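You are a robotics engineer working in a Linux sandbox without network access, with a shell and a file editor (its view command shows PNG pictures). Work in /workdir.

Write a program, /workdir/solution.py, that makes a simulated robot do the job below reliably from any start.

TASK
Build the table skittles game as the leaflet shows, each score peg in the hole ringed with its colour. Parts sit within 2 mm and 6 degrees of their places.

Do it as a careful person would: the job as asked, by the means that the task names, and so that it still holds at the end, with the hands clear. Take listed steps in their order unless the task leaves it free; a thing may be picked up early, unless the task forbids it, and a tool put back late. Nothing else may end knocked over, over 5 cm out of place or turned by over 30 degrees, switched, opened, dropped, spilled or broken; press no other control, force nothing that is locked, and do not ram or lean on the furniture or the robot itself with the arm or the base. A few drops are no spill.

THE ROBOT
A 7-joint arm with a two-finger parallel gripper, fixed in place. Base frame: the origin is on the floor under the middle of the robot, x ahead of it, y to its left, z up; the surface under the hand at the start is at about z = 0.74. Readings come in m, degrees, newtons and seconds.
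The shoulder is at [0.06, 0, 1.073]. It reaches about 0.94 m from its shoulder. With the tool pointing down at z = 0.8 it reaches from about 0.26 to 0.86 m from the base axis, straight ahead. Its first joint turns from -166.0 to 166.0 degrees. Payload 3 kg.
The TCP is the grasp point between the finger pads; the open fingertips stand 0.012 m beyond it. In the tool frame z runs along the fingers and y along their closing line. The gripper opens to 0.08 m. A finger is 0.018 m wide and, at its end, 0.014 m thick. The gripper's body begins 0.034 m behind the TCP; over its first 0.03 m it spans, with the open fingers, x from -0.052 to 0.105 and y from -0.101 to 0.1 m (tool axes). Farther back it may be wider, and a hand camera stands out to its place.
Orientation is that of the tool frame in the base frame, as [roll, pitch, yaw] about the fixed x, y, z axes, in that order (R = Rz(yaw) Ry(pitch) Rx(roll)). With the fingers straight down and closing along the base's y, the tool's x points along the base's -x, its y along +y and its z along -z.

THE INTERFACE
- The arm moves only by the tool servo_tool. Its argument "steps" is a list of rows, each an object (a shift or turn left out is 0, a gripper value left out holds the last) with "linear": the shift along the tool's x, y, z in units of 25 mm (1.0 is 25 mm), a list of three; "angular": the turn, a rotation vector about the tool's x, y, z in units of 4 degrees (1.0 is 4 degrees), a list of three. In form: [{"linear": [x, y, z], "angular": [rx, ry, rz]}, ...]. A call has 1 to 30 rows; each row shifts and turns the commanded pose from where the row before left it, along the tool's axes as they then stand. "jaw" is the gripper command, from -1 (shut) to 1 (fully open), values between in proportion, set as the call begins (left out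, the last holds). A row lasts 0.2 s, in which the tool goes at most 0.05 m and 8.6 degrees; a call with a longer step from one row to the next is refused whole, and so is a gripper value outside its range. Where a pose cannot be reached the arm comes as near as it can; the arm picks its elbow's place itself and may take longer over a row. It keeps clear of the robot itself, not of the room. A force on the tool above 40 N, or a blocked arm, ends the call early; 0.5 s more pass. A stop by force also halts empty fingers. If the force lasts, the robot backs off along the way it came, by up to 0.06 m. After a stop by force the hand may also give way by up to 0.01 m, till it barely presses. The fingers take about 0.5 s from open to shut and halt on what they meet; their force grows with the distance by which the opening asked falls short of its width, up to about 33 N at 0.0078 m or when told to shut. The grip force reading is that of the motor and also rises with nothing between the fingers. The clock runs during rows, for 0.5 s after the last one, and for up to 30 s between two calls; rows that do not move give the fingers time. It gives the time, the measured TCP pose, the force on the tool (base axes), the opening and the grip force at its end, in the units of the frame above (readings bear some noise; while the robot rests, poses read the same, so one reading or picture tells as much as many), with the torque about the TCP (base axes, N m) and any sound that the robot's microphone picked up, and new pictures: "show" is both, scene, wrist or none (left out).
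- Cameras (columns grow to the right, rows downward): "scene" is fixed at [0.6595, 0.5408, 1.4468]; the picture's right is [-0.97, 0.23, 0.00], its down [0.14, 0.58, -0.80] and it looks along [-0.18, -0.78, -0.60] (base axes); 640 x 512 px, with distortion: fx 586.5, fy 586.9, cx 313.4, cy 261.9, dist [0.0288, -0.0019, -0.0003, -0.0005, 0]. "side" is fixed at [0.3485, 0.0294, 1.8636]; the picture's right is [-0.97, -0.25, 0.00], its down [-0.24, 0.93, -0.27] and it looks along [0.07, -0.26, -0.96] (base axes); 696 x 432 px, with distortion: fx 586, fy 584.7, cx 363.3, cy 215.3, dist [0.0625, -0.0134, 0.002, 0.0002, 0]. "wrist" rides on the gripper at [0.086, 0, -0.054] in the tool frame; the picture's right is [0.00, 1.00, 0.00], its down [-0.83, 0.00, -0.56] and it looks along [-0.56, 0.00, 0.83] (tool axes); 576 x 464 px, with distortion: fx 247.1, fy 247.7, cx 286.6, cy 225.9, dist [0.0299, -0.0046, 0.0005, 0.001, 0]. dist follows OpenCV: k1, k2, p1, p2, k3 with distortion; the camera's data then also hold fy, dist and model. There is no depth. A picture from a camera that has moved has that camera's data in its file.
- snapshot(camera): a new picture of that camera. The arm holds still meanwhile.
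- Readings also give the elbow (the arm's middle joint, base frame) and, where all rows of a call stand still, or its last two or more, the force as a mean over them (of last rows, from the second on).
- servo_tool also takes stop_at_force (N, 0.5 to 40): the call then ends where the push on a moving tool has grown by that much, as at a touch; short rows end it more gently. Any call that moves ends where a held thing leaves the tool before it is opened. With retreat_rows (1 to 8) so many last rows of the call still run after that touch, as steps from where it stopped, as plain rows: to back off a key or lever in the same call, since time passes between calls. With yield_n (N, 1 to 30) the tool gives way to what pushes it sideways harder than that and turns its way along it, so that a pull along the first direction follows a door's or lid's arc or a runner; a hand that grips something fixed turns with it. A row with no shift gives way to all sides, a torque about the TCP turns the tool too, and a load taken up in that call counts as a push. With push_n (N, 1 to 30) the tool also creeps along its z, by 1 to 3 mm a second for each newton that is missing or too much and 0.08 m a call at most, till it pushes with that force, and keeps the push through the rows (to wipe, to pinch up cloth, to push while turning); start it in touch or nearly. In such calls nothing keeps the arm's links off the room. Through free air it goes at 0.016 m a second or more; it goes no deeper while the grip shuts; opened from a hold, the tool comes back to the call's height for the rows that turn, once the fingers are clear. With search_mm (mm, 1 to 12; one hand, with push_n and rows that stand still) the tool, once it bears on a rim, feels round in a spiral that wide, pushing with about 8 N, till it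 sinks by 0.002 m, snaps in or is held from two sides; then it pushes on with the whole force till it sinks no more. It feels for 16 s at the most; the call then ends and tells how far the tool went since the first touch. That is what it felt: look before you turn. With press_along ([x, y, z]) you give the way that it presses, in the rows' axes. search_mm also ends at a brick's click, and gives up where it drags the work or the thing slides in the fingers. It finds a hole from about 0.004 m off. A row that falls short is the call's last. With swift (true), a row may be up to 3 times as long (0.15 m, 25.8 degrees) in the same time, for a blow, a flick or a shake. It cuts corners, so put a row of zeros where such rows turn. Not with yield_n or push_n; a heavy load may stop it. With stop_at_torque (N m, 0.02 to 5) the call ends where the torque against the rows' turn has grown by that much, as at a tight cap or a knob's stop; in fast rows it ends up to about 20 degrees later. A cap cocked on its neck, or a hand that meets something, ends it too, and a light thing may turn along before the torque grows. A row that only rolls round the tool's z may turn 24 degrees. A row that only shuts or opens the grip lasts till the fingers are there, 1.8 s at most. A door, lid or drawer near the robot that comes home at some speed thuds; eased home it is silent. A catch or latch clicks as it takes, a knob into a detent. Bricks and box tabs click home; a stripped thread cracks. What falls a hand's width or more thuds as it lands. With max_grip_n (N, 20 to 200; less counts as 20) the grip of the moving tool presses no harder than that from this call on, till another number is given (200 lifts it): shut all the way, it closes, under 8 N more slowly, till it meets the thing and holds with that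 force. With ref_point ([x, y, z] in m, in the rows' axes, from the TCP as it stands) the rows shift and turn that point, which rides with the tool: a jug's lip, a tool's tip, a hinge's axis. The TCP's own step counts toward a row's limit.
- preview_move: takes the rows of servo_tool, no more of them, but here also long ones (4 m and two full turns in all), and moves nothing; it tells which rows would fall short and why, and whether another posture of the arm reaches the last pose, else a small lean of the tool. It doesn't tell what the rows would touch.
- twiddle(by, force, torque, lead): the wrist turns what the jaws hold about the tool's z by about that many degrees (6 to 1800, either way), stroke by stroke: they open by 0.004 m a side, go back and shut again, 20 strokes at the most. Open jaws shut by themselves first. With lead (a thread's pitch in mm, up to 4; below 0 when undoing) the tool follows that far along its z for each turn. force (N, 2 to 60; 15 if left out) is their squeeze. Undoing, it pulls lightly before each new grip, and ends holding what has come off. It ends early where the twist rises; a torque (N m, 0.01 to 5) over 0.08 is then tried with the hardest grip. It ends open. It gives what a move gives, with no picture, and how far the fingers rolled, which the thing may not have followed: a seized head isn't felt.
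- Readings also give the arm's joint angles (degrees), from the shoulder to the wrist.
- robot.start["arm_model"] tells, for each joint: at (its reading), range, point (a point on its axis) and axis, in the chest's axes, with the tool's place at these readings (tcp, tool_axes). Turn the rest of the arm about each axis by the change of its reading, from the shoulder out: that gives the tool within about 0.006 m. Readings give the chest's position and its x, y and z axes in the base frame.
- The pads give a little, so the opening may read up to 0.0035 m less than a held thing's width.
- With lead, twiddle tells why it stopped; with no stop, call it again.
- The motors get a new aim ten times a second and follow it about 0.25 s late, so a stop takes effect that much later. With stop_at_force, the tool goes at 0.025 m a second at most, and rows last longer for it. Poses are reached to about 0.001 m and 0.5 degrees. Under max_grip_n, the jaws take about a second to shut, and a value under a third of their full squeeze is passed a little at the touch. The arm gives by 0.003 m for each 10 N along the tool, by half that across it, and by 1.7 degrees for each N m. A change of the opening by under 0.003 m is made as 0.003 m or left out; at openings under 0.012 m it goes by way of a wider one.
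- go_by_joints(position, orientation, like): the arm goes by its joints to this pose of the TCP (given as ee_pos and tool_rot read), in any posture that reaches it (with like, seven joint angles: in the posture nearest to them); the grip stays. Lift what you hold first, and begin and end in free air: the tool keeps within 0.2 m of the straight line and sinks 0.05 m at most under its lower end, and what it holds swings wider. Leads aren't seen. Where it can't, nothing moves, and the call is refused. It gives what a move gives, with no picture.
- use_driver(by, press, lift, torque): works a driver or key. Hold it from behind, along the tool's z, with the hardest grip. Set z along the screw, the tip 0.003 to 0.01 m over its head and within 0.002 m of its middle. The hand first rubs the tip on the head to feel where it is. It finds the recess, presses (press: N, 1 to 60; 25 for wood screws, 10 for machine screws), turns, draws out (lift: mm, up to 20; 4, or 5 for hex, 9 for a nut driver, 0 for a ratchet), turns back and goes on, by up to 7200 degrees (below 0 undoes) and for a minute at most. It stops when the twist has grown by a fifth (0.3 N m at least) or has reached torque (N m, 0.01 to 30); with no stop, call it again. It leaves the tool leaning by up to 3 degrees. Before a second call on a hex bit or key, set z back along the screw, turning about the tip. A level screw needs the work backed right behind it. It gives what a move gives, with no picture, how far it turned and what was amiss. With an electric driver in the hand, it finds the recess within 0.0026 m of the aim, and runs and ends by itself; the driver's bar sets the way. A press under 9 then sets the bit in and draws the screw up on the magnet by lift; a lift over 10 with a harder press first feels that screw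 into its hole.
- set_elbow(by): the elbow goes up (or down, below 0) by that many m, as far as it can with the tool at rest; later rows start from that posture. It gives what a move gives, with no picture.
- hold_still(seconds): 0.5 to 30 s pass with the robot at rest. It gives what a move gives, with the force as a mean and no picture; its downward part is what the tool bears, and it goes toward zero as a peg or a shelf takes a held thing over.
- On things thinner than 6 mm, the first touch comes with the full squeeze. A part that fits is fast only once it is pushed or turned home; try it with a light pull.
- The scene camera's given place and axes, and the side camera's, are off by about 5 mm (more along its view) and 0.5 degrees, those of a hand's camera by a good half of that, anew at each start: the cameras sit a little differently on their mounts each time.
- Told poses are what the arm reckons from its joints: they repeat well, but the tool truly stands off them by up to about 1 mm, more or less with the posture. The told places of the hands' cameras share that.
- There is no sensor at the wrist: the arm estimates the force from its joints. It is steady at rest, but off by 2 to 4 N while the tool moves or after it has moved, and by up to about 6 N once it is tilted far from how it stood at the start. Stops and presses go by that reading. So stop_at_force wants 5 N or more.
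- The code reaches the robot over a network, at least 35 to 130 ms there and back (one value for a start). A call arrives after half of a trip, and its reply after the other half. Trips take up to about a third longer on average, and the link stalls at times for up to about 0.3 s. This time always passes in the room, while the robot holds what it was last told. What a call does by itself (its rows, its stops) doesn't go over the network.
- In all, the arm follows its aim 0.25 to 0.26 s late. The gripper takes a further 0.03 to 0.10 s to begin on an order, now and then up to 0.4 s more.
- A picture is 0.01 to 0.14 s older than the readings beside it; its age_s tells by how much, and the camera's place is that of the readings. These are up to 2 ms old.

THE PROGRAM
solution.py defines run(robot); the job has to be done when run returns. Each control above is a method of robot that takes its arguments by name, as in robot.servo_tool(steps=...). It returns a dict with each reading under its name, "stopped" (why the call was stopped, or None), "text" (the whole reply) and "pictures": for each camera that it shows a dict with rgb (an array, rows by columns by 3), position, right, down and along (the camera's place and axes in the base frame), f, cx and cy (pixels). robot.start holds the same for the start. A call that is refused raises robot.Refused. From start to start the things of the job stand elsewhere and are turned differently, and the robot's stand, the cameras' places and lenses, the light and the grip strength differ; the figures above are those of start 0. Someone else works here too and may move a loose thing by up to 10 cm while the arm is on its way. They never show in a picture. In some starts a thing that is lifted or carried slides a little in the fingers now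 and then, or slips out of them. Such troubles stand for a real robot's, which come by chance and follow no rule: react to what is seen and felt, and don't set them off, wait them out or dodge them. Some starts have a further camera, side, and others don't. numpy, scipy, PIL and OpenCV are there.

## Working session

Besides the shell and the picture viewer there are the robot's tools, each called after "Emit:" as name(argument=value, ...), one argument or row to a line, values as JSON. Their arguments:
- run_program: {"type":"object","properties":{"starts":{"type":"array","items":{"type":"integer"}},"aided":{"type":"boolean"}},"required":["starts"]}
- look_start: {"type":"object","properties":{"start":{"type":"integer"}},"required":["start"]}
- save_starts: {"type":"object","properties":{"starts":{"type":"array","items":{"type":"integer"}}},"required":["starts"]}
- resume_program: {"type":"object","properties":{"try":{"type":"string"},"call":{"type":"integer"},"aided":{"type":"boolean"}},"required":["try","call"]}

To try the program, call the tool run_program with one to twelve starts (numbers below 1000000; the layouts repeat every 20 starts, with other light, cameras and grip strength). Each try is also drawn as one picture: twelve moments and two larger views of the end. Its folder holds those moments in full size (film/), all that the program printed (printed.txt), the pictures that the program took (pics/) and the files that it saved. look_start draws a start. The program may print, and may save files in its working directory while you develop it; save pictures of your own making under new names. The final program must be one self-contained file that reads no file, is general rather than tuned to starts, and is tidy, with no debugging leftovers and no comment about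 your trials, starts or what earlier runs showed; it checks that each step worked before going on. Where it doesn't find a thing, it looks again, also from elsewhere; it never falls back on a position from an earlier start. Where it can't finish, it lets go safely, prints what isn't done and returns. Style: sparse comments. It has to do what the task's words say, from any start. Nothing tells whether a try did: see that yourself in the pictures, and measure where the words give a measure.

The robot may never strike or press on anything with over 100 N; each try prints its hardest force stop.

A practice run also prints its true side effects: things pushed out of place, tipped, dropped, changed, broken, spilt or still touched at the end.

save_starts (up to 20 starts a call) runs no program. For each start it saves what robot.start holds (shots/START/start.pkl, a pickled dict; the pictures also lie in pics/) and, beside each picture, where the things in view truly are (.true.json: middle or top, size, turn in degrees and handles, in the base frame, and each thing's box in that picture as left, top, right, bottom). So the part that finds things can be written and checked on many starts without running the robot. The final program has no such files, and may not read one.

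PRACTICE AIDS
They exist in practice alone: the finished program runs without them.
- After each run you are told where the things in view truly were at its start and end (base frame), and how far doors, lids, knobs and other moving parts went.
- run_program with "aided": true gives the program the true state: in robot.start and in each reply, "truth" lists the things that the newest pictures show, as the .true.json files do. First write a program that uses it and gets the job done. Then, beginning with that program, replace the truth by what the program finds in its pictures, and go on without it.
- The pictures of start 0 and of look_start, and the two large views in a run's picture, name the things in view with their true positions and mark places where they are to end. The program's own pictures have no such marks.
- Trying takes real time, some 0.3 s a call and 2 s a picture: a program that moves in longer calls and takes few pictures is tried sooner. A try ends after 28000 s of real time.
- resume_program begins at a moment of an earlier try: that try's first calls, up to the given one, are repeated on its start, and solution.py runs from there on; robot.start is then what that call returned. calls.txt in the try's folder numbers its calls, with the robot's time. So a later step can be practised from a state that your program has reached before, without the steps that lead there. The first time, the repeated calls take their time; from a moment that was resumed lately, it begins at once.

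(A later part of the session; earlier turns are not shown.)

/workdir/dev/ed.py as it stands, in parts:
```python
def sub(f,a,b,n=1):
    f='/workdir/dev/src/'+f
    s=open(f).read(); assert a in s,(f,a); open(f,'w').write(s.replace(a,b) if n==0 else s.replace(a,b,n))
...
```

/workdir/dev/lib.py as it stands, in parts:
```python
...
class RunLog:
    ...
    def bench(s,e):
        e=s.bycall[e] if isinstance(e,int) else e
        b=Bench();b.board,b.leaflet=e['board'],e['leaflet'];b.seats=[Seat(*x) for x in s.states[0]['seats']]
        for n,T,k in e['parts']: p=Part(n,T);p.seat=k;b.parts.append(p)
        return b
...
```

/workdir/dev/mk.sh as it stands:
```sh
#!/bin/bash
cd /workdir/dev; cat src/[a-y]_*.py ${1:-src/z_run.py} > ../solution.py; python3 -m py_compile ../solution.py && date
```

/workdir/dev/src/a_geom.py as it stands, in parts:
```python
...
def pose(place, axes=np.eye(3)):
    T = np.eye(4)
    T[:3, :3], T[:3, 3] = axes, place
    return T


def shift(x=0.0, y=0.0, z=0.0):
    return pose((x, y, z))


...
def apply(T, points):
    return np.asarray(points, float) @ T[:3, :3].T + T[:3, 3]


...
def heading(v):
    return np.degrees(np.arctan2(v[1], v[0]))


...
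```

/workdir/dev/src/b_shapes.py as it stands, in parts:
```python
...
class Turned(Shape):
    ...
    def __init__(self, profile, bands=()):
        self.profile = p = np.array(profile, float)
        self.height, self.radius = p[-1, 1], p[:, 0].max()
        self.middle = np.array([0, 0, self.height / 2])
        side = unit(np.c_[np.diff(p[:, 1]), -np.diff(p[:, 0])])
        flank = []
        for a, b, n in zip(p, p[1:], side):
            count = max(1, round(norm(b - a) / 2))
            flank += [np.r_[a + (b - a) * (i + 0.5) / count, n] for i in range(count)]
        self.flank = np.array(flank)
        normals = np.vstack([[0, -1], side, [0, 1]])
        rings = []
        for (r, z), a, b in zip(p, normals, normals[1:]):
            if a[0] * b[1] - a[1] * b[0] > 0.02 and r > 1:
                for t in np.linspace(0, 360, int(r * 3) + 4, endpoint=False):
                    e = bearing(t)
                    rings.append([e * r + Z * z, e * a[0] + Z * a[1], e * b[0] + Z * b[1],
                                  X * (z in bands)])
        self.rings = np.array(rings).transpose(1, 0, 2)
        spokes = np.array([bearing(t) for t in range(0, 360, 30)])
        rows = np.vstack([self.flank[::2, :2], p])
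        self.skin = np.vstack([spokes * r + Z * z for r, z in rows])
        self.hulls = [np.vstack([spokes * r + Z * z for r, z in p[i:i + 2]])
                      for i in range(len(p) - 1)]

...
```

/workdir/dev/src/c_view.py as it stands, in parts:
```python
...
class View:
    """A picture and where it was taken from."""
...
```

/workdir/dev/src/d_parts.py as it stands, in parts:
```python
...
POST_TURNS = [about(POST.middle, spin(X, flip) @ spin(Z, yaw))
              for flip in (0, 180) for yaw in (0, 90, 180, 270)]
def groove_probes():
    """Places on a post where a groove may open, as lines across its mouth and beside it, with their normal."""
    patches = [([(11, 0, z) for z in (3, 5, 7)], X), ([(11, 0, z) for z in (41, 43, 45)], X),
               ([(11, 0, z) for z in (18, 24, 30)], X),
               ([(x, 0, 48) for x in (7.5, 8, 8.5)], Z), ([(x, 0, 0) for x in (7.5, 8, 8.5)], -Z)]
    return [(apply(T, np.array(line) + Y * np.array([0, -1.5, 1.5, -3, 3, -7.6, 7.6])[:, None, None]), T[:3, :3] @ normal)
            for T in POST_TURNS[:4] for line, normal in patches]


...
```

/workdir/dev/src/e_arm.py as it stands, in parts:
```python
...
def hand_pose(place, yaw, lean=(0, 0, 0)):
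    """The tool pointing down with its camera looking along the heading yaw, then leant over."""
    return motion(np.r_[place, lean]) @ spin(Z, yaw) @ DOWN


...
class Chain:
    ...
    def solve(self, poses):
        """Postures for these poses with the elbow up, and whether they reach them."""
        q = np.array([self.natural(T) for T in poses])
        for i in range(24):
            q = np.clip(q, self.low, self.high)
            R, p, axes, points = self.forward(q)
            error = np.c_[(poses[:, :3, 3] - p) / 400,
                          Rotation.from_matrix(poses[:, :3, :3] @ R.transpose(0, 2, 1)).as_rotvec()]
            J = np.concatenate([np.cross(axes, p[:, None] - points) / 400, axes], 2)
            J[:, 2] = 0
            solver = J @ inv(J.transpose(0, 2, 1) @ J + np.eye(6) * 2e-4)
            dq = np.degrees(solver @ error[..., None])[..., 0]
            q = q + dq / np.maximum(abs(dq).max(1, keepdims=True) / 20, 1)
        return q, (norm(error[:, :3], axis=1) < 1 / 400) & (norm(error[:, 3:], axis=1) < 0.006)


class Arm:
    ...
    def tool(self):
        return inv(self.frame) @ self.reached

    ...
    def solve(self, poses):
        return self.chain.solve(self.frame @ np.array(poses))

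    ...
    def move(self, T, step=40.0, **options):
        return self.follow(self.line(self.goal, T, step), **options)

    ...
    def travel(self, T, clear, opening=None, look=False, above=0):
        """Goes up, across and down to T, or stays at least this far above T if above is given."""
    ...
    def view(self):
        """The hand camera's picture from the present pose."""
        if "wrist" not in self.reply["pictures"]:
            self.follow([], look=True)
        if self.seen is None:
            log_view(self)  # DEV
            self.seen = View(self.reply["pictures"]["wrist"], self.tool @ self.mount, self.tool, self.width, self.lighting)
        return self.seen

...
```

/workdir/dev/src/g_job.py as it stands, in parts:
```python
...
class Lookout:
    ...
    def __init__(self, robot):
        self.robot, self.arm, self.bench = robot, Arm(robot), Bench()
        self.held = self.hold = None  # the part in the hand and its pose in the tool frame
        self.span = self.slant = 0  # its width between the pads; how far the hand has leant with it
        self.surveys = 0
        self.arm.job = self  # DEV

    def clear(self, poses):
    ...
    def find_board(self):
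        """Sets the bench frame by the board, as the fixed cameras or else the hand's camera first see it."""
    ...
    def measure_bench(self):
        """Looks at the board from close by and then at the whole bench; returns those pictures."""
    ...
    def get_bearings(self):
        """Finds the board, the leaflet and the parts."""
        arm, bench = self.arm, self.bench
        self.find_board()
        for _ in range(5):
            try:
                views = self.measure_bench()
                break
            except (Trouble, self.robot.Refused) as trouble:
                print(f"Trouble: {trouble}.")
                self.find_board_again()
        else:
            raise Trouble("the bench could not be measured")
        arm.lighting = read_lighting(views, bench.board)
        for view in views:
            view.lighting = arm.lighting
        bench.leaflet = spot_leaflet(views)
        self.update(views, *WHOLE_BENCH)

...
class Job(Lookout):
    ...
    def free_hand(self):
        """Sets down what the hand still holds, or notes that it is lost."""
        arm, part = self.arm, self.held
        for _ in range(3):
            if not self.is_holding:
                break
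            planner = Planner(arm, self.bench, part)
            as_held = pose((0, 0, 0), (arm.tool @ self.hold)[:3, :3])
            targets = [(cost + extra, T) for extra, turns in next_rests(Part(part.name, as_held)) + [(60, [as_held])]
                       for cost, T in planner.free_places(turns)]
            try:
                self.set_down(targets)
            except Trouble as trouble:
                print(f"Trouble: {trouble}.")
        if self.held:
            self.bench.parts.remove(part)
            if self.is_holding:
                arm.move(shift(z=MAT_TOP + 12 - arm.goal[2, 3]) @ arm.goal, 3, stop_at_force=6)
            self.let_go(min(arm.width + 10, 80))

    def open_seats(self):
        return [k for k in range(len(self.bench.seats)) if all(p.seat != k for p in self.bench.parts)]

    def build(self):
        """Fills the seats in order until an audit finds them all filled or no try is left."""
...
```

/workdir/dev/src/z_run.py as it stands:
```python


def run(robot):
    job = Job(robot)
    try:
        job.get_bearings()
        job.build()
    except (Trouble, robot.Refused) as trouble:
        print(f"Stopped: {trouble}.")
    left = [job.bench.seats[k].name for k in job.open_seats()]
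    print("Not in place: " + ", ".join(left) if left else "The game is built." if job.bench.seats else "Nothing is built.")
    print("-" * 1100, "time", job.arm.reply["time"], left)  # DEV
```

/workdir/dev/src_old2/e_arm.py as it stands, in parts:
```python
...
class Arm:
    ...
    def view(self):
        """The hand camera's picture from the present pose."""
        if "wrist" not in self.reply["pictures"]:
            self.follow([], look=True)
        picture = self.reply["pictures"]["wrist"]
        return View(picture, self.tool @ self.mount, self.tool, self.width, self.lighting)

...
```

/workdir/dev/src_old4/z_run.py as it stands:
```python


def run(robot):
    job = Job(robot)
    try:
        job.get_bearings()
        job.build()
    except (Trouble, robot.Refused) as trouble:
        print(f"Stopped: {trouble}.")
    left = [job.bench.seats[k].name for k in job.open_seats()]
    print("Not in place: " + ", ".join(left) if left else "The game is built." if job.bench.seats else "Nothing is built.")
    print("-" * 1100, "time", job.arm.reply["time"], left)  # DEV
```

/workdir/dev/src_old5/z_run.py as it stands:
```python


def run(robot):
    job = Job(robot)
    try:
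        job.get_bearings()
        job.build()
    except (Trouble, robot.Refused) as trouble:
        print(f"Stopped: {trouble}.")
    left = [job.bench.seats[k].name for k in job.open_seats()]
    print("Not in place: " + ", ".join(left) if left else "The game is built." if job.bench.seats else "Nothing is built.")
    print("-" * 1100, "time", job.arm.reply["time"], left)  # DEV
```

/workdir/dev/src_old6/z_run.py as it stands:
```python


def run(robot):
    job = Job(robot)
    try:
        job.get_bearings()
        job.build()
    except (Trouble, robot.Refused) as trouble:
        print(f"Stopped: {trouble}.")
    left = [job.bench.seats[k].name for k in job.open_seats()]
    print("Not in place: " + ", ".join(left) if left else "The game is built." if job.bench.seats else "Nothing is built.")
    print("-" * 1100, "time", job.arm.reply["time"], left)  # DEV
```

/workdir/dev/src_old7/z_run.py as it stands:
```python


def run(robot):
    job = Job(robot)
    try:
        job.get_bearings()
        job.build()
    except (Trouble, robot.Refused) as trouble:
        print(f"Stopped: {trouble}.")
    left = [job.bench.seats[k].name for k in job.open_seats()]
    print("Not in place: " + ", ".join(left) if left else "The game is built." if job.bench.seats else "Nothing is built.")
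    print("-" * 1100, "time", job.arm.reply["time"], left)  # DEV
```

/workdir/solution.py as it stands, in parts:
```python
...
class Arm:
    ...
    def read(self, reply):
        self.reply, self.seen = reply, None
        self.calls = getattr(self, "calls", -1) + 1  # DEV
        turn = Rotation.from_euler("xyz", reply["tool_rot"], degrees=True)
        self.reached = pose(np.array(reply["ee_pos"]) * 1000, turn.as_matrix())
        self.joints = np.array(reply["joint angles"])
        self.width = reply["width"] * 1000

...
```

```bash
cd /workdir; tail -c 2500 runs/033_start58/printed.txt; tail -c 3000 runs/033_start57/printed.txt
```

```text
kittle [380. -65.  40.] p0 L0 aim(0.1 q0.76) t[-0.   0.7 -0.4] w13.7 h(-0.2 -0.3 -0.1 q0.78/0.77) b(0.1 -0.2 0.0|1.00 37) b(-0.1 -0.1 -0.0|0.41 8) 0.4 0.6 0.5 0.5 0.8 0.7 0.4  end[-0.3  0.4 -0.3] F3 b(0.0 0.0 0.0|0.00 0) sk(0.5 q0.46 m0.83)
17 1528s blue peg [330.  60.  39.] p0 L0 aim(0.4 q0.78) t[-0.   0.1  0. ] w10.7 h(0.1 0.0 0.2 q0.88/0.90) b(-0.1 -0.3 -0.1|0.99 110) b(-0.1 0.3 0.0|0.96 93) 0.4 0.1  end[-0.7  0.5  0.1] F2 b(0.4 -0.3 -0.0|0.99 87) bl(1.4 q0.61 m0.76)
18 1565s red peg [190.  60.  38.] p0 L0 aim(0.3 q0.84) t[-0.1  0.1 -0.4] w10.7 h(-0.0 -0.1 0.2 q0.89/0.90) b(-0.3 0.4 0.1|0.99 107) b(0.2 -0.3 0.0|0.96 90) 0.7 0.3  end[-0.   0.2 -0.1] F3 b(0.0 0.1 0.0|0.99 87) re(1.4 q0.65 m0.81)
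19 1601s top [269. 132.  26.] p0 L0 aim(0.5 q0.60) t[ 0.2 -0.1 -0.4] w9.2 h(0.1 0.0 0.1 q0.81/0.78) b(-0.3 0.1 -0.0|0.97 104) b(0.2 -0.3 -0.0|0.92 73) 0.1  end[ 0.5 -0.3 -0.3] F3 b(0.1 0.1 -0.0|0.98 93) to(0.3 q0.67 m0.78)
   audit b(-0.0 -0.0 0.1|1.00 294) lo(1.1 q0.68 m0.85) lo(3.2 q0.75 m0.90) sh(1.3 q0.64 m0.91) sh(1.0 q0.67 m0.81) po(1.7 q0.55 m0.78) po(0.7 q0.59 m0.73) po(0.5 q0.60 m0.79) ki(0.6 q0.86 m0.98) sk(0.7 q0.45 m0.85) sk(0.4 q0.61 m0.86) sk(0.5 q0.64 m0.87) sk(0.4 q0.58 m0.86) sk(0.7 q0.44 m0.81) sk(0.4 q0.42 m0.82) sk(0.5 q0.63 m0.88) sk(1.1 q0.45 m0.78) bl(0.7 q0.50 m0.74) re(0.7 q0.55 m0.81) to(0.7 q0.64 m0.79) po(0.5 q0.62 m0.75)

The game is built.
-------------------------------------------------------------------------------------------------------------------------------------------------------------------------------------------------------------------------------------------------------------------------------------------------------------------------------------------------------------------------------------------------------------------------------------------------------------------------------------------------------------------------------------------------------------------------------------------------------------------------------------------------------------------------------------------------------------------------------------------------------------------------------------------------------------------------------------------------------------------------------------------------------------------------------------------------------------------------------------------------------------------------------------------------------------------------------------------------------------------------------------------- time 1646.9 []
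 q0.69 moved 0.5 sure 0.00
16 906s skittle [309. 177.   9.] p90 L3 aim(0.4 q0.78) t[0.8 0.  1. ] w18.6 h(-0.4 -0.3 0.3 q0.82/0.81)  down-2.7 F3
   inspect skittle [361. -65.  18.] t93.8 q0.86 moved 2.6 sure 0.00
16 961s skittle [361. -65.  18.] p45 L48 aim(0.7 q0.88) t[ 1.  -0.   0.2] w13.8 h(-0.1 0.1 -0.0 q0.56/0.59)  down-0.4 F1
   inspect skittle [379. -65.  40.] t0.0 q0.73 moved 1.0 sure 0.00
16 1016s skittle [379. -65.  40.] p0 L0 aim(0.2 q0.61) t[-0.6 -0.5 -0.2] w14.1 h(-0.1 -0.1 -0.2 q0.75/0.74) b(0.5 -0.1 0.1|0.93 49) b(-0.1 0.1 0.0|0.44 9) 0.3 0.5 0.5 0.6 0.5 0.3  end[ 0.3  0.3 -0.1] F1 b(0.0 0.0 0.0|0.00 0) sk(0.2 q0.61 m0.86)
17 1059s blue peg [330.  60.  39.] p0 L0 aim(0.4 q0.67) t[ 0.   0.  -0.5] w10.8 h(0.3 0.1 0.5 q0.86/0.88) b(-0.2 -0.2 0.0|1.00 108) b(-0.1 -0.0 -0.0|0.96 85) 0.7 0.5 0.6 0.5 0.6 0.8 0.7 0.6  end[-0.2  0.3 -0.5] F1 b(-0.1 0.1 -0.0|0.99 85) bl(0.6 q0.71 m0.85)
18 1105s red peg [190.  60.  39.] p0 L0 aim(0.5 q0.81) t[ 0.2 -0.2 -0.2] w10.8 h(0.1 0.1 0.3 q0.81/0.85) b(0.1 -0.1 0.0|0.98 109) b(-0.2 0.1 -0.1|0.94 26) 0.3  end[ 0.   0.2 -0.1] F2 b(0.1 0.3 0.2|1.00 56) re(1.4 q0.48 m0.64)
   inspect top [284. 103.  27.] t49.0 q0.60 moved 0.3 sure 0.00
19 1156s top [284. 103.  27.] p12 L37 aim(0.3 q0.69) t[-0.1 -0.1  1.1] w9.3 h(-0.2 -0.1 -0.1 q0.83/0.82) b(-0.1 -0.2 -0.0|1.00 89) b(0.0 -0.2 -0.1|0.96 67) 0.3 0.4 0.4  end[ 0.1 -0.2 -0.3] F-0 b(0.2 0.0 0.0|1.00 71) to(0.8 q0.62 m0.70)
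   audit b(0.1 0.2 -0.0|1.00 296) lo(0.8 q0.69 m0.85) lo(1.3 q0.71 m0.90) sh(0.4 q0.66 m0.79) sh(0.9 q0.66 m0.90) po(1.0 q0.56 m0.80) po(0.9 q0.55 m0.72) po(0.8 q0.64 m0.79) po(0.8 q0.62 m0.78) ki(0.7 q0.84 m0.97) sk(0.6 q0.64 m0.84) sk(0.6 q0.57 m0.85) sk(0.2 q0.55 m0.81) sk(0.4 q0.57 m0.81) sk(0.7 q0.51 m0.79) sk(0.8 q0.66 m0.87) sk(0.9 q0.65 m0.88) sk(0.5 q0.65 m0.86) bl(2.7 q0.46 m0.72) re(0.4 q0.47 m0.78) to(0.4 q0.64 m0.76)

The game is built.
-------------------------------------------------------------------------------------------------------------------------------------------------------------------------------------------------------------------------------------------------------------------------------------------------------------------------------------------------------------------------------------------------------------------------------------------------------------------------------------------------------------------------------------------------------------------------------------------------------------------------------------------------------------------------------------------------------------------------------------------------------------------------------------------------------------------------------------------------------------------------------------------------------------------------------------------------------------------------------------------------------------------------------------------------------------------------------------------------------------------------------------------- time 1201.0 []
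```

View /workdir/runs/033_start58/film.png

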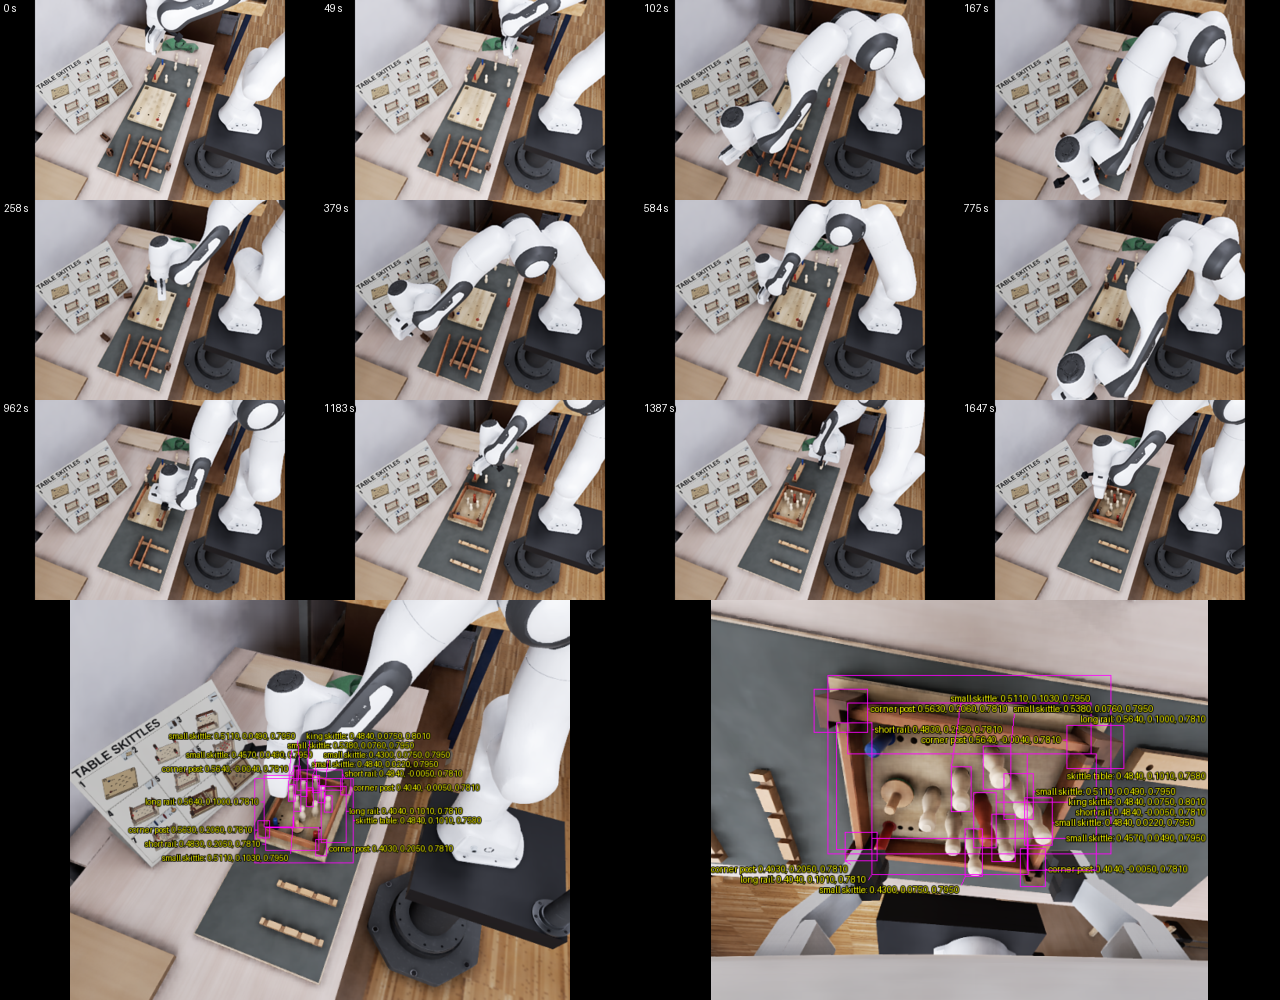

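```bash
cd /workdir; cp -r dev/src dev/src_old8; cat dev/ed.py; cat > dev/final.py <<'E'
import glob,re,py_compile,ast,builtins,collections
src=''.join(open(f).read() for f in sorted(glob.glob('/workdir/dev/src/[a-z]_*.py')) if 'zdev' not in f)
lines=[l.rstrip() for l in src.split('\n') if not l.rstrip().endswith('# DEV')]
s='\n'.join(lines)
s=re.sub(r'\n+(# -{20,} .*)\n+',r'\n\n\n\1\n\n',s)
s=re.sub(r'\n+(def run\()',r'\n\n\n\1',s)
s=re.sub(r'\n{4,}','\n\n\n',s).rstrip()+'\n'
open('/workdir/solution.py','w').write(s)
py_compile.compile('/workdir/solution.py',doraise=True)
t=ast.parse(s)
used=collections.Counter([n.id for n in ast.walk(t) if isinstance(n,ast.Name) and isinstance(n.ctx,ast.Load)]+[n.attr for n in ast.walk(t) if isinstance(n,ast.Attribute) and isinstance(n.ctx,ast.Load)])
defined={n.name for n in ast.walk(t) if isinstance(n,(ast.FunctionDef,ast.ClassDef))}|{n.id for n in ast.walk(t) if isinstance(n,ast.Name) and isinstance(n.ctx,ast.Store)}|{a.arg for n in ast.walk(t) if isinstance(n,ast.arguments) for a in n.args+[x for x in (n.vararg,n.kwarg) if x]}|{(a.asname or a.name) for n in ast.walk(t) if isinstance(n,(ast.Import,ast.ImportFrom)) for a in n.names}|{n.name for n in ast.walk(t) if isinstance(n,ast.ExceptHandler)}
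attrs={n.attr for n in ast.walk(t) if isinstance(n,ast.Attribute) and isinstance(n.ctx,ast.Store)}
print('unused',[d for d in sorted(x for x in defined|attrs if x) if not used[d]])
print('undefined',sorted({n.id for n in ast.walk(t) if isinstance(n,ast.Name) and isinstance(n.ctx,ast.Load)}-defined-set(dir(builtins))))
print('self attrs never set',sorted({n.attr for n in ast.walk(t) if isinstance(n,ast.Attribute) and isinstance(n.value,ast.Name) and n.value.id in('self','arm','bench','part','job','planner','view')}-attrs-defined))
for f in ast.walk(t):
    if isinstance(f,ast.FunctionDef):
        st={n.id for n in ast.walk(f) if isinstance(n,ast.Name) and isinstance(n.ctx,ast.Store)}|{a.arg for a in f.args.args}
        ld={n.id for n in ast.walk(f) if isinstance(n,ast.Name) and isinstance(n.ctx,ast.Load)}
        if st-ld-{'_','self'}: print('unused local',f.name,st-ld-{'_','self'})
import symtable
def walk(tb):
    for c in tb.get_children():
        for sy in c.get_symbols():
            if sy.is_global() and sy.get_name() not in top and sy.get_name() not in dir(builtins): print('bad global',c.get_name(),sy.get_name())
        walk(c)
tb=symtable.symtable(s,'s','exec');top={x.get_name() for x in tb.get_symbols()};walk(tb)
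print(len(s.split('\n')),'lines; long:',[(i+1,len(l)) for i,l in enumerate(s.split('\n')) if len(l)>120])
E
python3 dev/final.py; python3 -m pyflakes solution.py; python3 -m pycodestyle --max-line-length=120 solution.py | head; grep -n "#" solution.py | grep -v -- "-----"
```

```text
def sub(f,a,b,n=1):
    f='/workdir/dev/src/'+f
    s=open(f).read(); assert a in s,(f,a); open(f,'w').write(s.replace(a,b) if n==0 else s.replace(a,b,n))
def cut(f,a,b,new):
    f='/workdir/dev/src/'+f
    s=open(f).read(); i=s.index(a); j=s.index(b,i) if b else len(s); open(f,'w').write(s[:i]+new+s[j:])
unused ['_', 'radius', 'run']
undefined []
self attrs never set []
unused local solve {'i'}
1989 lines; long: [(844, 122), (1156, 123), (1988, 123)]
313:# Each kind of part: how many, its shape, its material, and the tilts at which it can rest.
371:# Light, hue and warmth of each material as against the mat, from shade to full light.
497:            # Ivory is hard to tell from the board by its colour, but it is paler than what lies around.
500:            # The top is beech with a green band; the holder and the rack are beech too.
538:    # Blur acts on the light itself, so edges keep their places only with the gamma undone.
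556:    # A last unknown is by how many pixels light and shade make the shape seem swollen.
685:        self.met = self.quality = 0.0  # the share of its edges that a fit found; that times its colour's cover
686:        self.seat = None  # the number of its seat, once it is there
687:        self.inspected = False  # whether it has been seen from close by where it now is
688:        self.doubts = 0  # how often a picture from above has not shown it there
941:        # What is not plainly found at rest may lie close to others or lean on something.
1171:# A grip is the tool's pose in the part's frame. A stance is where the tool takes or leaves a part.
1208:    # Each way gives a point, the closing line, the width, the approach at pitch 0, the side to
1209:    # which the hand tips, how far the pads may sit toward that side, and a cost.
1231:    # A short part that lies along a wall can still be taken end to end.
1257:        self.tried = []  # the tool poses at which the hand has gone for a part
1513:            # A peg cannot stand on the mat, but it can in the top's hole while it is taken anew.
1546:        self.held = self.hold = None  # the part in the hand and its pose in the tool frame
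1547:        self.span = self.slant = 0  # its width between the pads; how far the hand has leant with it
1778:        # Between the pads it can slide downward and turn.
1796:            # A peg or the top cannot stand on the mat, so it is kept if it is plain how it hangs.
1818:        # The arm comes to rest anywhere within half a millimetre of its aim, so it comes till it stands well.
python3.13: No module named pyflakes
python3.13: No module named pycodestyle
```

```bash
cd /workdir; cat > /tmp/e1.py <<'E'
exec(open('/workdir/dev/ed.py').read())
sub('b_shapes.py','self.height, self.radius = p[-1, 1], p[:, 0].max()','self.height = p[-1, 1]')
sub('e_arm.py','for i in range(24):','for _ in range(24):')
sub('d_parts.py','''    return [(apply(T, np.array(line) + Y * np.array([0, -1.5, 1.5, -3, 3, -7.6, 7.6])[:, None, None]), T[:3, :3] @ normal)
            for T in POST_TURNS[:4] for line, normal in patches]''','''    across = Y * np.array([0, -1.5, 1.5, -3, 3, -7.6, 7.6])[:, None, None]
    return [(apply(T, line + across), T[:3, :3] @ normal) for T in POST_TURNS[:4] for line, normal in patches]''')
sub('e_arm.py','''            self.seen = View(self.reply["pictures"]["wrist"], self.tool @ self.mount, self.tool, self.width, self.lighting)''','''            picture = self.reply["pictures"]["wrist"]
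            self.seen = View(picture, self.tool @ self.mount, self.tool, self.width, self.lighting)''')
sub('g_job.py','''        self.surveys = 0
''','''        self.surveys = 0
        self.mishaps = Trouble, robot.Refused, ValueError, IndexError, cv2.error
''')
sub('g_job.py','except (Trouble, self.robot.Refused) as trouble:','except self.mishaps as trouble:',0)
sub('g_job.py','''            except Trouble as trouble:
                print(f"Trouble: {trouble}.")
        if self.held:''','''            except self.mishaps as trouble:
                print(f"Trouble: {trouble}.")
        if self.held:''')
sub('z_run.py','except (Trouble, robot.Refused) as trouble:','except job.mishaps as trouble:')
sub('z_run.py','''    print("Not in place: " + ", ".join(left) if left else "The game is built." if job.bench.seats else "Nothing is built.")''','''    if not job.bench.seats:
        print("Nothing is built.")
    elif left:
        print("Not in place: " + ", ".join(left) + ".")
    else:
        print("The game is built.")''')
E
python3 /tmp/e1.py; python3 dev/final.py; cat dev/x_drag.py | head -40; cat dev/x_resume.py; grep -l "Trouble: the pictures do not\|board is not where\|board's marks" runs/*/printed.txt
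```

```text
unused ['_', 'run']
undefined []
self attrs never set []
1996 lines; long: []
exec(open('/workdir/dev/x_restore.py').read())
def run(robot):
    job = restore(robot, '025_start29', 204); arm, bench = job.arm, job.bench
    get = lambda: min([p for p in bench.loose() if p.name == 'short rail'], key=lambda p: p.middle[0])
    for push in (6, 12):
        part = get()
        move = Planner(arm, bench, part).drag(); tool = move.start.tool
        way = move.targets[0][1] @ inv(part.pose); print(part.middle, 'way', way[:3, 3], 'lean', lean_and_yaw(tool))
        arm.travel(tool, job.clear, 0, above=45)
        arm.move(shift(z=5) @ tool, 5, stop_at_force=10); print(st(arm))
        arm.move(shift(z=-12) @ tool, 1.5, rest=0, stop_at_force=6); print(st(arm))
        down = (-arm.tool[2, :3]).tolist()
        arm.follow([], rest=4, push_n=push, press_along=down); print(st(arm))
        for k in range(2):
            arm.follow(arm.line(arm.goal, pose(way[:3, 3] / 2) @ arm.goal, 3), push_n=push, press_along=down, look=True); print(st(arm)); arm.view()
        arm.move(shift(z=55) @ arm.goal, 15)
        job.inspect(part)
        print(get().middle)
exec(open('/workdir/dev/x_restore.py').read())
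def run(robot):
    r, c, last = open('/workdir/dev/resume.txt').read().split()
    job = restore(robot, r, int(c))
    job.open_seats = lambda f=job.open_seats: [k for k in f() if k <= int(last)]
    job.audit(); job.build()
    print("-" * 1100, "time", job.arm.reply["time"], job.open_seats())
runs/015_start20/printed.txt
runs/029_start40/printed.txt
```

```bash
cd /workdir; cat > dev/x_shove.py <<'E'
def shove(job, side, along, dist):
    arm, B = job.arm, job.bench.board
    yaw = heading(B[:3, 0])
    out = B[:3, 1] * side
    tools = [hand_pose(apply(B, (along, side * 128, 26)), yaw + t, np.cross(Z, out) * 18) for t in (90, -90)]
    tools.sort(key=lambda T: -(T[:3, 0] @ out))
    T = tools[0] if arm.solve([tools[0]])[1][0] else tools[1]
    arm.travel(T, job.clear, 0, above=45)
    print('shove', arm.move(T, 5, stop_at_force=10), arm.tool[:3, 3])
    print('shove', arm.move(pose(-out * (dist + 18)) @ T, 3, stop_at_force=25), arm.tool[:3, 3], arm.force)
    arm.move(pose(out * 8) @ arm.goal, 4)
    arm.move(shift(z=90) @ arm.goal, 15)


def run(robot):
    first = Job(robot)
    first.find_board(); first.measure_bench()
    shove(first, -1, 30, 40)
    first.arm.travel(hand_pose((0, -60, 260), 90), first.clear, 80, look=True)
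    job = Job(robot)
    job.arm.read(first.arm.reply); job.arm.aim = first.arm.aim
    job.get_bearings()
    step, todo = job.step, {2: (-1, -60, 25), 9: (1, 20, 50)}
    def hooked(seat):
        if seat in todo:
            try: shove(job, *todo.pop(seat))
            except Trouble as t: print('shove failed', t)
        step(seat)
    job.step = hooked
    job.build()
    print("-" * 1100, "time", job.arm.reply["time"], job.open_seats())
E
dev/mk.sh x_shove.py
```

```text
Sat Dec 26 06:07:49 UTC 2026
```

Emit:
run_program(
  starts=[53,33],
)

```text
start 53: the program ran to its end; ended at 1945 s after 901 calls; force stops 0; side effects: none; picture: runs/034_start53/film.png
truly, at the start (base frame, m): skittle table middle [0.378, 0.378, 0.758], turned -45.0 degrees; corner post middle [0.119, 0.658, 0.773], turned -129.0 degrees; corner post middle [0.183, 0.593, 0.773], turned -39.0 degrees; corner post middle [0.253, 0.569, 0.773], turned -100.0 degrees; corner post middle [0.275, 0.658, 0.773], turned 32.0 degrees; long rail middle [0.081, 0.463, 0.766], turned -45.0 degrees; short rail middle [0.141, 0.523, 0.766], turned -45.0 degrees; long rail middle [0.111, 0.493, 0.766], turned -45.0 degrees; short rail middle [0.142, 0.747, 0.754], turned 34.0 degrees; small skittle middle [0.577, 0.202, 0.78], turned -161.0 degrees; small skittle middle [0.565, 0.326, 0.78], turned 8.0 degrees; small skittle middle [0.753, 0.113, 0.771], turned 46.0 degrees; small skittle middle [0.634, 0.312, 0.771], turned 65.0 degrees; king skittle middle [0.486, 0.248, 0.786], turned 86.0 degrees; small skittle middle [0.585, 0.089, 0.78], turned 123.0 degrees; small skittle middle [0.679, 0.091, 0.771], turned -77.0 degrees
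truly, at the end (base frame, m): skittle table middle [0.42, 0.422, 0.758], turned -45.0 degrees; corner post middle [0.437, 0.291, 0.781], turned 45.0 degrees; corner post middle [0.403, 0.553, 0.781], turned -135.0 degrees; corner post middle [0.289, 0.44, 0.781], turned -46.0 degrees; corner post middle [0.551, 0.404, 0.781], turned 135.0 degrees; long rail middle [0.363, 0.366, 0.781], turned -45.0 degrees; short rail middle [0.347, 0.497, 0.781], turned -135.0 degrees; long rail middle [0.209, 0.604, 0.763], turned 135.0 degrees; short rail middle [0.494, 0.348, 0.781], turned 45.0 degrees; small skittle middle [0.438, 0.442, 0.795], turned -157.0 degrees; small skittle middle [0.475, 0.442, 0.795], turned -150.0 degrees; small skittle middle [0.399, 0.405, 0.795], turned -173.0 degrees; small skittle middle [0.437, 0.367, 0.795], turned -33.0 degrees; king skittle middle [0.438, 0.404, 0.801], turned 87.0 degrees; small skittle middle [0.475, 0.404, 0.795], turned 61.0 degrees; small skittle middle [0.4, 0.442, 0.795], turned -134.0 degrees
-0.1 -0.1 -0.2 q0.81/0.78) b(-0.0 0.1 0.0|1.00 45) b(-0.2 -0.5 -0.1|0.49 10) 0.5 0.6 0.6 0.6 0.3  end[-0.5  0.3 -0.2] F-1 b(0.0 0.0 0.0|0.00 0) sk(0.3 q0.60 m0.86)
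17 1808s blue peg [330.  59.  39.] p0 L0 aim(0.4 q0.69) t[0.2 0.  0.3] w10.9 h(0.2 -0.0 0.4 q0.89/0.94) b(0.2 0.0 0.0|1.00 122) b(0.1 -0.1 0.0|0.97 121) 0.5 0.6 0.8 0.5 0.2  end[-0.   0.3 10.1] F-1 [stopped in row 3: it sank and bears again, or is held from t] SEARCH[-0.2 -0.5 -0.4] b(-0.0 0.1 -0.0|0.98 113) bl(1.2 q0.73 m0.82)
18 1856s red peg [190.  59.  38.] p0 L0 aim(0.1 q0.81) t[ 0.2 -0.5  0. ] w10.8 h(0.0 -0.1 0.2 q0.82/0.90) b(-0.2 -0.1 -0.1|1.00 104) b(0.0 -0.1 0.0|1.00 86) 0.8 0.6 0.6 0.7 0.5 0.2  end[ 0.3  0.1 -0.2] F-0 b(-0.4 0.1 0.0|1.00 88) re(0.8 q0.64 m0.77)
19 1899s top [420. -68.  26.] p0 L0 aim(0.3 q0.76) t[-0.1 -0.7 -0.1] w9.3 h(0.2 0.1 -0.0 q0.77/0.83) b(0.2 -0.1 -0.1|1.00 101) b(-0.0 -0.0 -0.0|0.93 74) 0.0  end[-0.  -0.2 -0.6] F0 b(0.3 0.1 0.0|0.97 93) to(0.5 q0.70 m0.77)
   audit b(-0.1 0.3 0.1|0.99 297) lo(0.8 q0.66 m0.84) sh(1.1 q0.60 m0.70) sh(1.0 q0.63 m0.84) po(0.9 q0.58 m0.76) po(0.5 q0.55 m0.74) po(1.4 q0.54 m0.74) po(0.4 q0.57 m0.72) ki(0.7 q0.82 m0.97) sk(0.5 q0.53 m0.83) sk(0.7 q0.62 m0.87) sk(1.1 q0.63 m0.89) sk(0.5 q0.69 m0.94) sk(0.8 q0.60 m0.86) sk(0.9 q0.50 m0.87) sk(0.7 q0.56 m0.86) sk(0.5 q0.53 m0.85) bl(0.8 q0.61 m0.75) re(0.7 q0.55 m0.81) to(0.6 q0.69 m0.80)

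-------------------------------------------------------------------------------------------------------------------------------------------------------------------------------------------------------------------------------------------------------------------------------------------------------------------------------------------------------------------------------------------------------------------------------------------------------------------------------------------------------------------------------------------------------------------------------------------------------------------------------------------------------------------------------------------------------------------------------------------------------------------------------------------------------------------------------------------------------------------------------------------------------------------------------------------------------------------------------------------------------------------------------------------------------------------------------------------------------------------------------------------- time 1945.3 [4]

start 33: the program ran to its end; ended at 1445 s after 703 calls; force stops 0; side effects: none; picture: runs/034_start33/film.png
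truly, at the start (base frame, m): skittle table middle [0.378, 0.378, 0.758], turned -45.0 degrees; corner post middle [0.119, 0.658, 0.773], turned -129.0 degrees; corner post middle [0.183, 0.593, 0.773], turned -39.0 degrees; corner post middle [0.253, 0.569, 0.773], turned -100.0 degrees; corner post middle [0.275, 0.658, 0.773], turned 32.0 degrees; long rail middle [0.081, 0.463, 0.766], turned -45.0 degrees; short rail middle [0.141, 0.523, 0.766], turned -45.0 degrees; long rail middle [0.111, 0.493, 0.766], turned -45.0 degrees; short rail middle [0.142, 0.747, 0.754], turned 34.0 degrees; small skittle middle [0.577, 0.202, 0.78], turned -161.0 degrees; small skittle middle [0.565, 0.326, 0.78], turned 8.0 degrees; small skittle middle [0.753, 0.113, 0.771], turned 46.0 degrees; small skittle middle [0.634, 0.312, 0.771], turned 65.0 degrees; king skittle middle [0.486, 0.248, 0.786], turned 86.0 degrees; small skittle middle [0.585, 0.089, 0.78], turned 123.0 degrees; small skittle middle [0.679, 0.091, 0.771], turned -77.0 degrees
truly, at the end (base frame, m): skittle table middle [0.265, 0.317, 0.758], turned -52.0 degrees; corner post middle [0.263, 0.449, 0.781], turned -142.0 degrees; corner post middle [0.392, 0.284, 0.781], turned 128.0 degrees; corner post middle [0.137, 0.351, 0.781], turned -52.0 degrees; corner post middle [0.267, 0.185, 0.781], turned 38.0 degrees; long rail middle [0.202, 0.268, 0.781], turned -52.0 degrees; short rail middle [0.201, 0.4, 0.781], turned 38.0 degrees; long rail middle [0.328, 0.367, 0.781], turned -52.0 degrees; short rail middle [0.33, 0.235, 0.781], turned -142.0 degrees; small skittle middle [0.237, 0.264, 0.795], turned 0.0 degrees; small skittle middle [0.322, 0.33, 0.795], turned -151.0 degrees; small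 skittle middle [0.246, 0.34, 0.795], turned -171.0 degrees; small skittle middle [0.284, 0.335, 0.795], turned -86.0 degrees; king skittle middle [0.28, 0.297, 0.801], turned 96.0 degrees; small skittle middle [0.317, 0.292, 0.795], turned 52.0 degrees; small skittle middle [0.275, 0.259, 0.795], turned -89.0 degrees
)
16 1278s skittle [ 201. -111.   40.] p0 L0 aim(0.3 q0.91) t[ 0.3  0.2 -0.2] w13.9 h(-0.0 -0.0 -0.1 q0.87/0.87) b(-0.4 -0.4 0.1|0.91 35) b(-0.2 -0.1 -0.0|0.67 9) 0.3 0.2  end[ 0.3  0.9 -0.1] F-1 b(0.0 0.0 0.0|0.00 0) sk(0.4 q0.74 m0.86)
17 1316s blue peg [330.  59.  39.] p0 L0 aim(0.4 q0.79) t[ 0.  -0.  -0.5] w10.8 h(0.2 0.0 0.3 q0.85/0.90) b(0.1 0.0 -0.0|0.82 119) b(0.1 0.2 -0.0|1.00 42) 0.5 0.4 0.7 0.6 0.5 0.4  end[-0.3  0.1 -0.1] F1 b(-0.0 0.2 0.1|1.00 89) bl(0.4 q0.34 m0.81)
18 1360s red peg [190.  60.  38.] p0 L0 aim(0.2 q0.76) t[-0.3  0.3 -0.3] w11.0 h(-0.0 -0.1 0.1 q0.76/0.79) b(-0.1 -0.2 -0.0|1.00 105) b(-0.2 -0.2 -0.1|0.95 31) 0.7 0.5 0.6 0.3  end[-0.2  0.   0. ] F0 b(0.3 -0.1 0.1|1.00 53) re(1.8 q0.46 m0.76)
19 1398s top [420. -67.  26.] p0 L0 aim(0.8 q0.71) t[0.1 0.3 0.1] w9.2 h(0.4 0.4 0.1 q0.79/0.81) b(0.1 -0.3 -0.1|0.99 104) b(0.0 0.3 0.1|0.89 73) 0.1  end[-0.  -0.3 -0.6] F1 b(-0.1 0.0 -0.0|0.98 91) to(0.6 q0.70 m0.80)
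   audit b(-0.0 0.1 -0.0|1.00 301) lo(0.9 q0.67 m0.88) lo(1.1 q0.64 m0.92) sh(0.9 q0.68 m0.89) sh(1.0 q0.70 m0.92) po(0.9 q0.62 m0.75) po(0.7 q0.59 m0.76) po(0.6 q0.62 m0.74) ki(0.6 q0.86 m0.97) sk(0.4 q0.62 m0.88) sk(0.3 q0.66 m0.91) sk(0.6 q0.60 m0.87) sk(0.7 q0.66 m0.88) sk(0.6 q0.59 m0.88) sk(0.3 q0.62 m0.87) sk(0.8 q0.65 m0.86) sk(0.5 q0.54 m0.86) bl(0.7 q0.59 m0.86) re(0.5 q0.55 m0.84) to(0.8 q0.69 m0.81) po(0.6 q0.59 m0.84)

-------------------------------------------------------------------------------------------------------------------------------------------------------------------------------------------------------------------------------------------------------------------------------------------------------------------------------------------------------------------------------------------------------------------------------------------------------------------------------------------------------------------------------------------------------------------------------------------------------------------------------------------------------------------------------------------------------------------------------------------------------------------------------------------------------------------------------------------------------------------------------------------------------------------------------------------------------------------------------------------------------------------------------------------------------------------------------------------------------------------------------------------- time 1445.4 []
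```

```bash
cd /workdir; python3 dev/show.py 034_ | cut -c1-260
```

```text
== 034_start33
 mat [0.1 0.27 0 0 0 0.02] [-0.1 -0.27 0 0 0 -0.02]
 posture [-0 0 -1 0 -0 0] [18 3 13 159 -94 -4 -100] [50 -0 0 172 8 -10 -183] [48 0 2 172 8 -10 -183]
shove stopped in row 16: the force on the tool changed by as much as was asked; the commanded pose now lies on the row's line, as far along as the tool got [29.96 -128.9 41.53]
shove stopped in row 4: the force on the tool changed by as much as was asked; the commanded pose now lies on the row's line, as far along as the tool got [29.47 -124.58 41.23] [0.07 0.07 3.3 ]
 mat [6.45 5.71 0 0 0 -0.13] [-38.37 -92.26 0 0 0 0.13]
Trouble: the post slid in the fingers and has to be taken anew.
0 263s post [-223 46 33] p0 L0 SLID(-0.4 15.3 -0.6 q0.41/0.75) MAT SLID(-0.2 15.2 -0.6 q0.41/0.73) down0.2
shove None [-98.47 -221.33 25.52]
shove None [-98.29 -178.76 25.51] [0.64 -1.2 0.3 ]
Trouble: the board is not where it was.
 TRAVEL stopped in row 8: the held thing left the tool [-32.43 99.98 -5.78 -0.33 -0.14 -34.85] [65.2 10.1 -4.4 138 1.8 32.3 -110.4] [55.04 21.81 0 119.47 0.15 38.68 -80.12]
Trouble: stopped in row 8: the held thing left the tool.
2 472s post [-100 87 33] p0 L0 b(0.0 -1.2 0.0|0.12 193) b(-2.5 -0.3 0.7|0.13 193) [stopped in row 8: the held thing left the tool; the commande]
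 found [('post', ([-105., -51., 51]), 0, 0.7)] {}
 audit b(-2.4 -0.8 0.4|0.17 1125) b(1.2 1.3 0.3|1.00 1178)
3 649s post [-271 125 33] p0 L0 0.6 end[0.1 0.3 9.3] SEARCH[1.9 -6.7 -0.2] b(-0.1 -1.8 0.0|0.25 205) b(4.0 -4.5 -0.9|0.96 221)
 posture [-2 -5 3 -0 -0 1] [62 16 21 137 -11 28 -42] [84 14 0 138 0 28 -51] [84 14 0 138 0 28 -51]
shove None [-0.79 50.68 26.7 ]
shove None [-5.8 -15.78 27.11] [0.71 5.8 1.5 ]
Trouble: the board is not where it was.
9 916s skittle [265 16 40] p0 L0 b(-0.3 -0.1 0.1|0.24 240) b(-1.8 3.4 0.1|0.26 249) down-0.0
 audit b(-0.7 5.2 -1.8|0.34 979) b(0.8 1.7 -0.0|0.99 911)
12 1117s skittle [260 -35 40] p12 L11
 time 1445.4 []
== 034_start53
 mat [0.24 0.33 0 0 0 -0.01] [-0.24 -0.33 0 0 0 0.01]
 posture [-0 1 -0 0 -0 -0] [18 4 12 159 -95 -4 -100] [50 -0 0 172 8 -10 -184] [51 0 -2 172 7 -10 -182]
shove None [30.42 -128.63 25.49]
shove None [29.85 -70.79 25.99] [1.13 -4.1 0.1 ]
 mat [-8.53 -3.52 0 0 0 -0.07] [-3.87 38.92 0 0 0 3.07]
1 316s post [-271 125 33] p0 L0 1.2 end[0.4 0.1 8.9] SEARCH[-1.6 -0.6 0 ]
 posture [4 -3 3 -0 0 -1] [104 5 -51 163 -33 -5 37] [48 4 0 158 -60 -0 60] [50 4 -2 159 -58 -1 58]
shove None [-57.53 -93.08 25.93]
shove None [-59.42 -51.71 25.71] [0.71 -0.57 -1 ]
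Trouble: the board is not where it was.
2 411s post [-223 46 33] p0 L0 b(-0.1 -1.0 0.2|0.11 185) b(0.3 -1.6 0.3|0.10 185) down-0.1
 audit b(-1.8 -1.3 0.4|0.13 1248)
4 594s long rail [-270 -108 26] p12 L11 down0.2
4 656s long rail [-280 40 23] p0 L0 down0.1
4 725s long rail [-279 40 23] p25 L24 down-0.1
4 787s long rail [-280 40 23] p25 L25 down-0.1
4 833s long rail [-270 -151 26] p12 L12 down0.0
4 898s long rail [-460 -96 14] p0 L0 down-0.1
4 967s long rail [-460 -95 14] p0 L0 down-0.0
4 1036s long rail [-460 -96 14] p25 L25 down-0.1
4 1096s long rail [-280 40 23] p25 L25 down0.5
4 1159s long rail [-460 -95 14] p25 L24 down-0.3
4 1227s long rail [-281 40 23] p0 L0 down-0.0
4 1287s long rail [-460 -95 14] p25 L24 down-0.0
shove stopped in row 21: the force on the tool changed by as much as was asked; the commanded pose now lies on the row's line, as far along as the tool got [18.95 187.72 124.68]
shove stopped in row 11: the force on the tool changed by as much as was asked; the commanded pose now lies on the row's line, as far along as the tool got [18.99 126.74 40.91] [-0.71 1.84 1.2 ]
 posture [-2 5 1 1 0 0] [22 28 -14 112 12 40 -147] [8 29 0 110 0 41 -139] [7 28 1 110 -1 41 -139]
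17 1808s blue peg [330 59 39] p0 L0 0.2 end[-0 0.3 10.1] SEARCH[-0.2 -0.5 -0.4]
 time 1945.3 [4]
```

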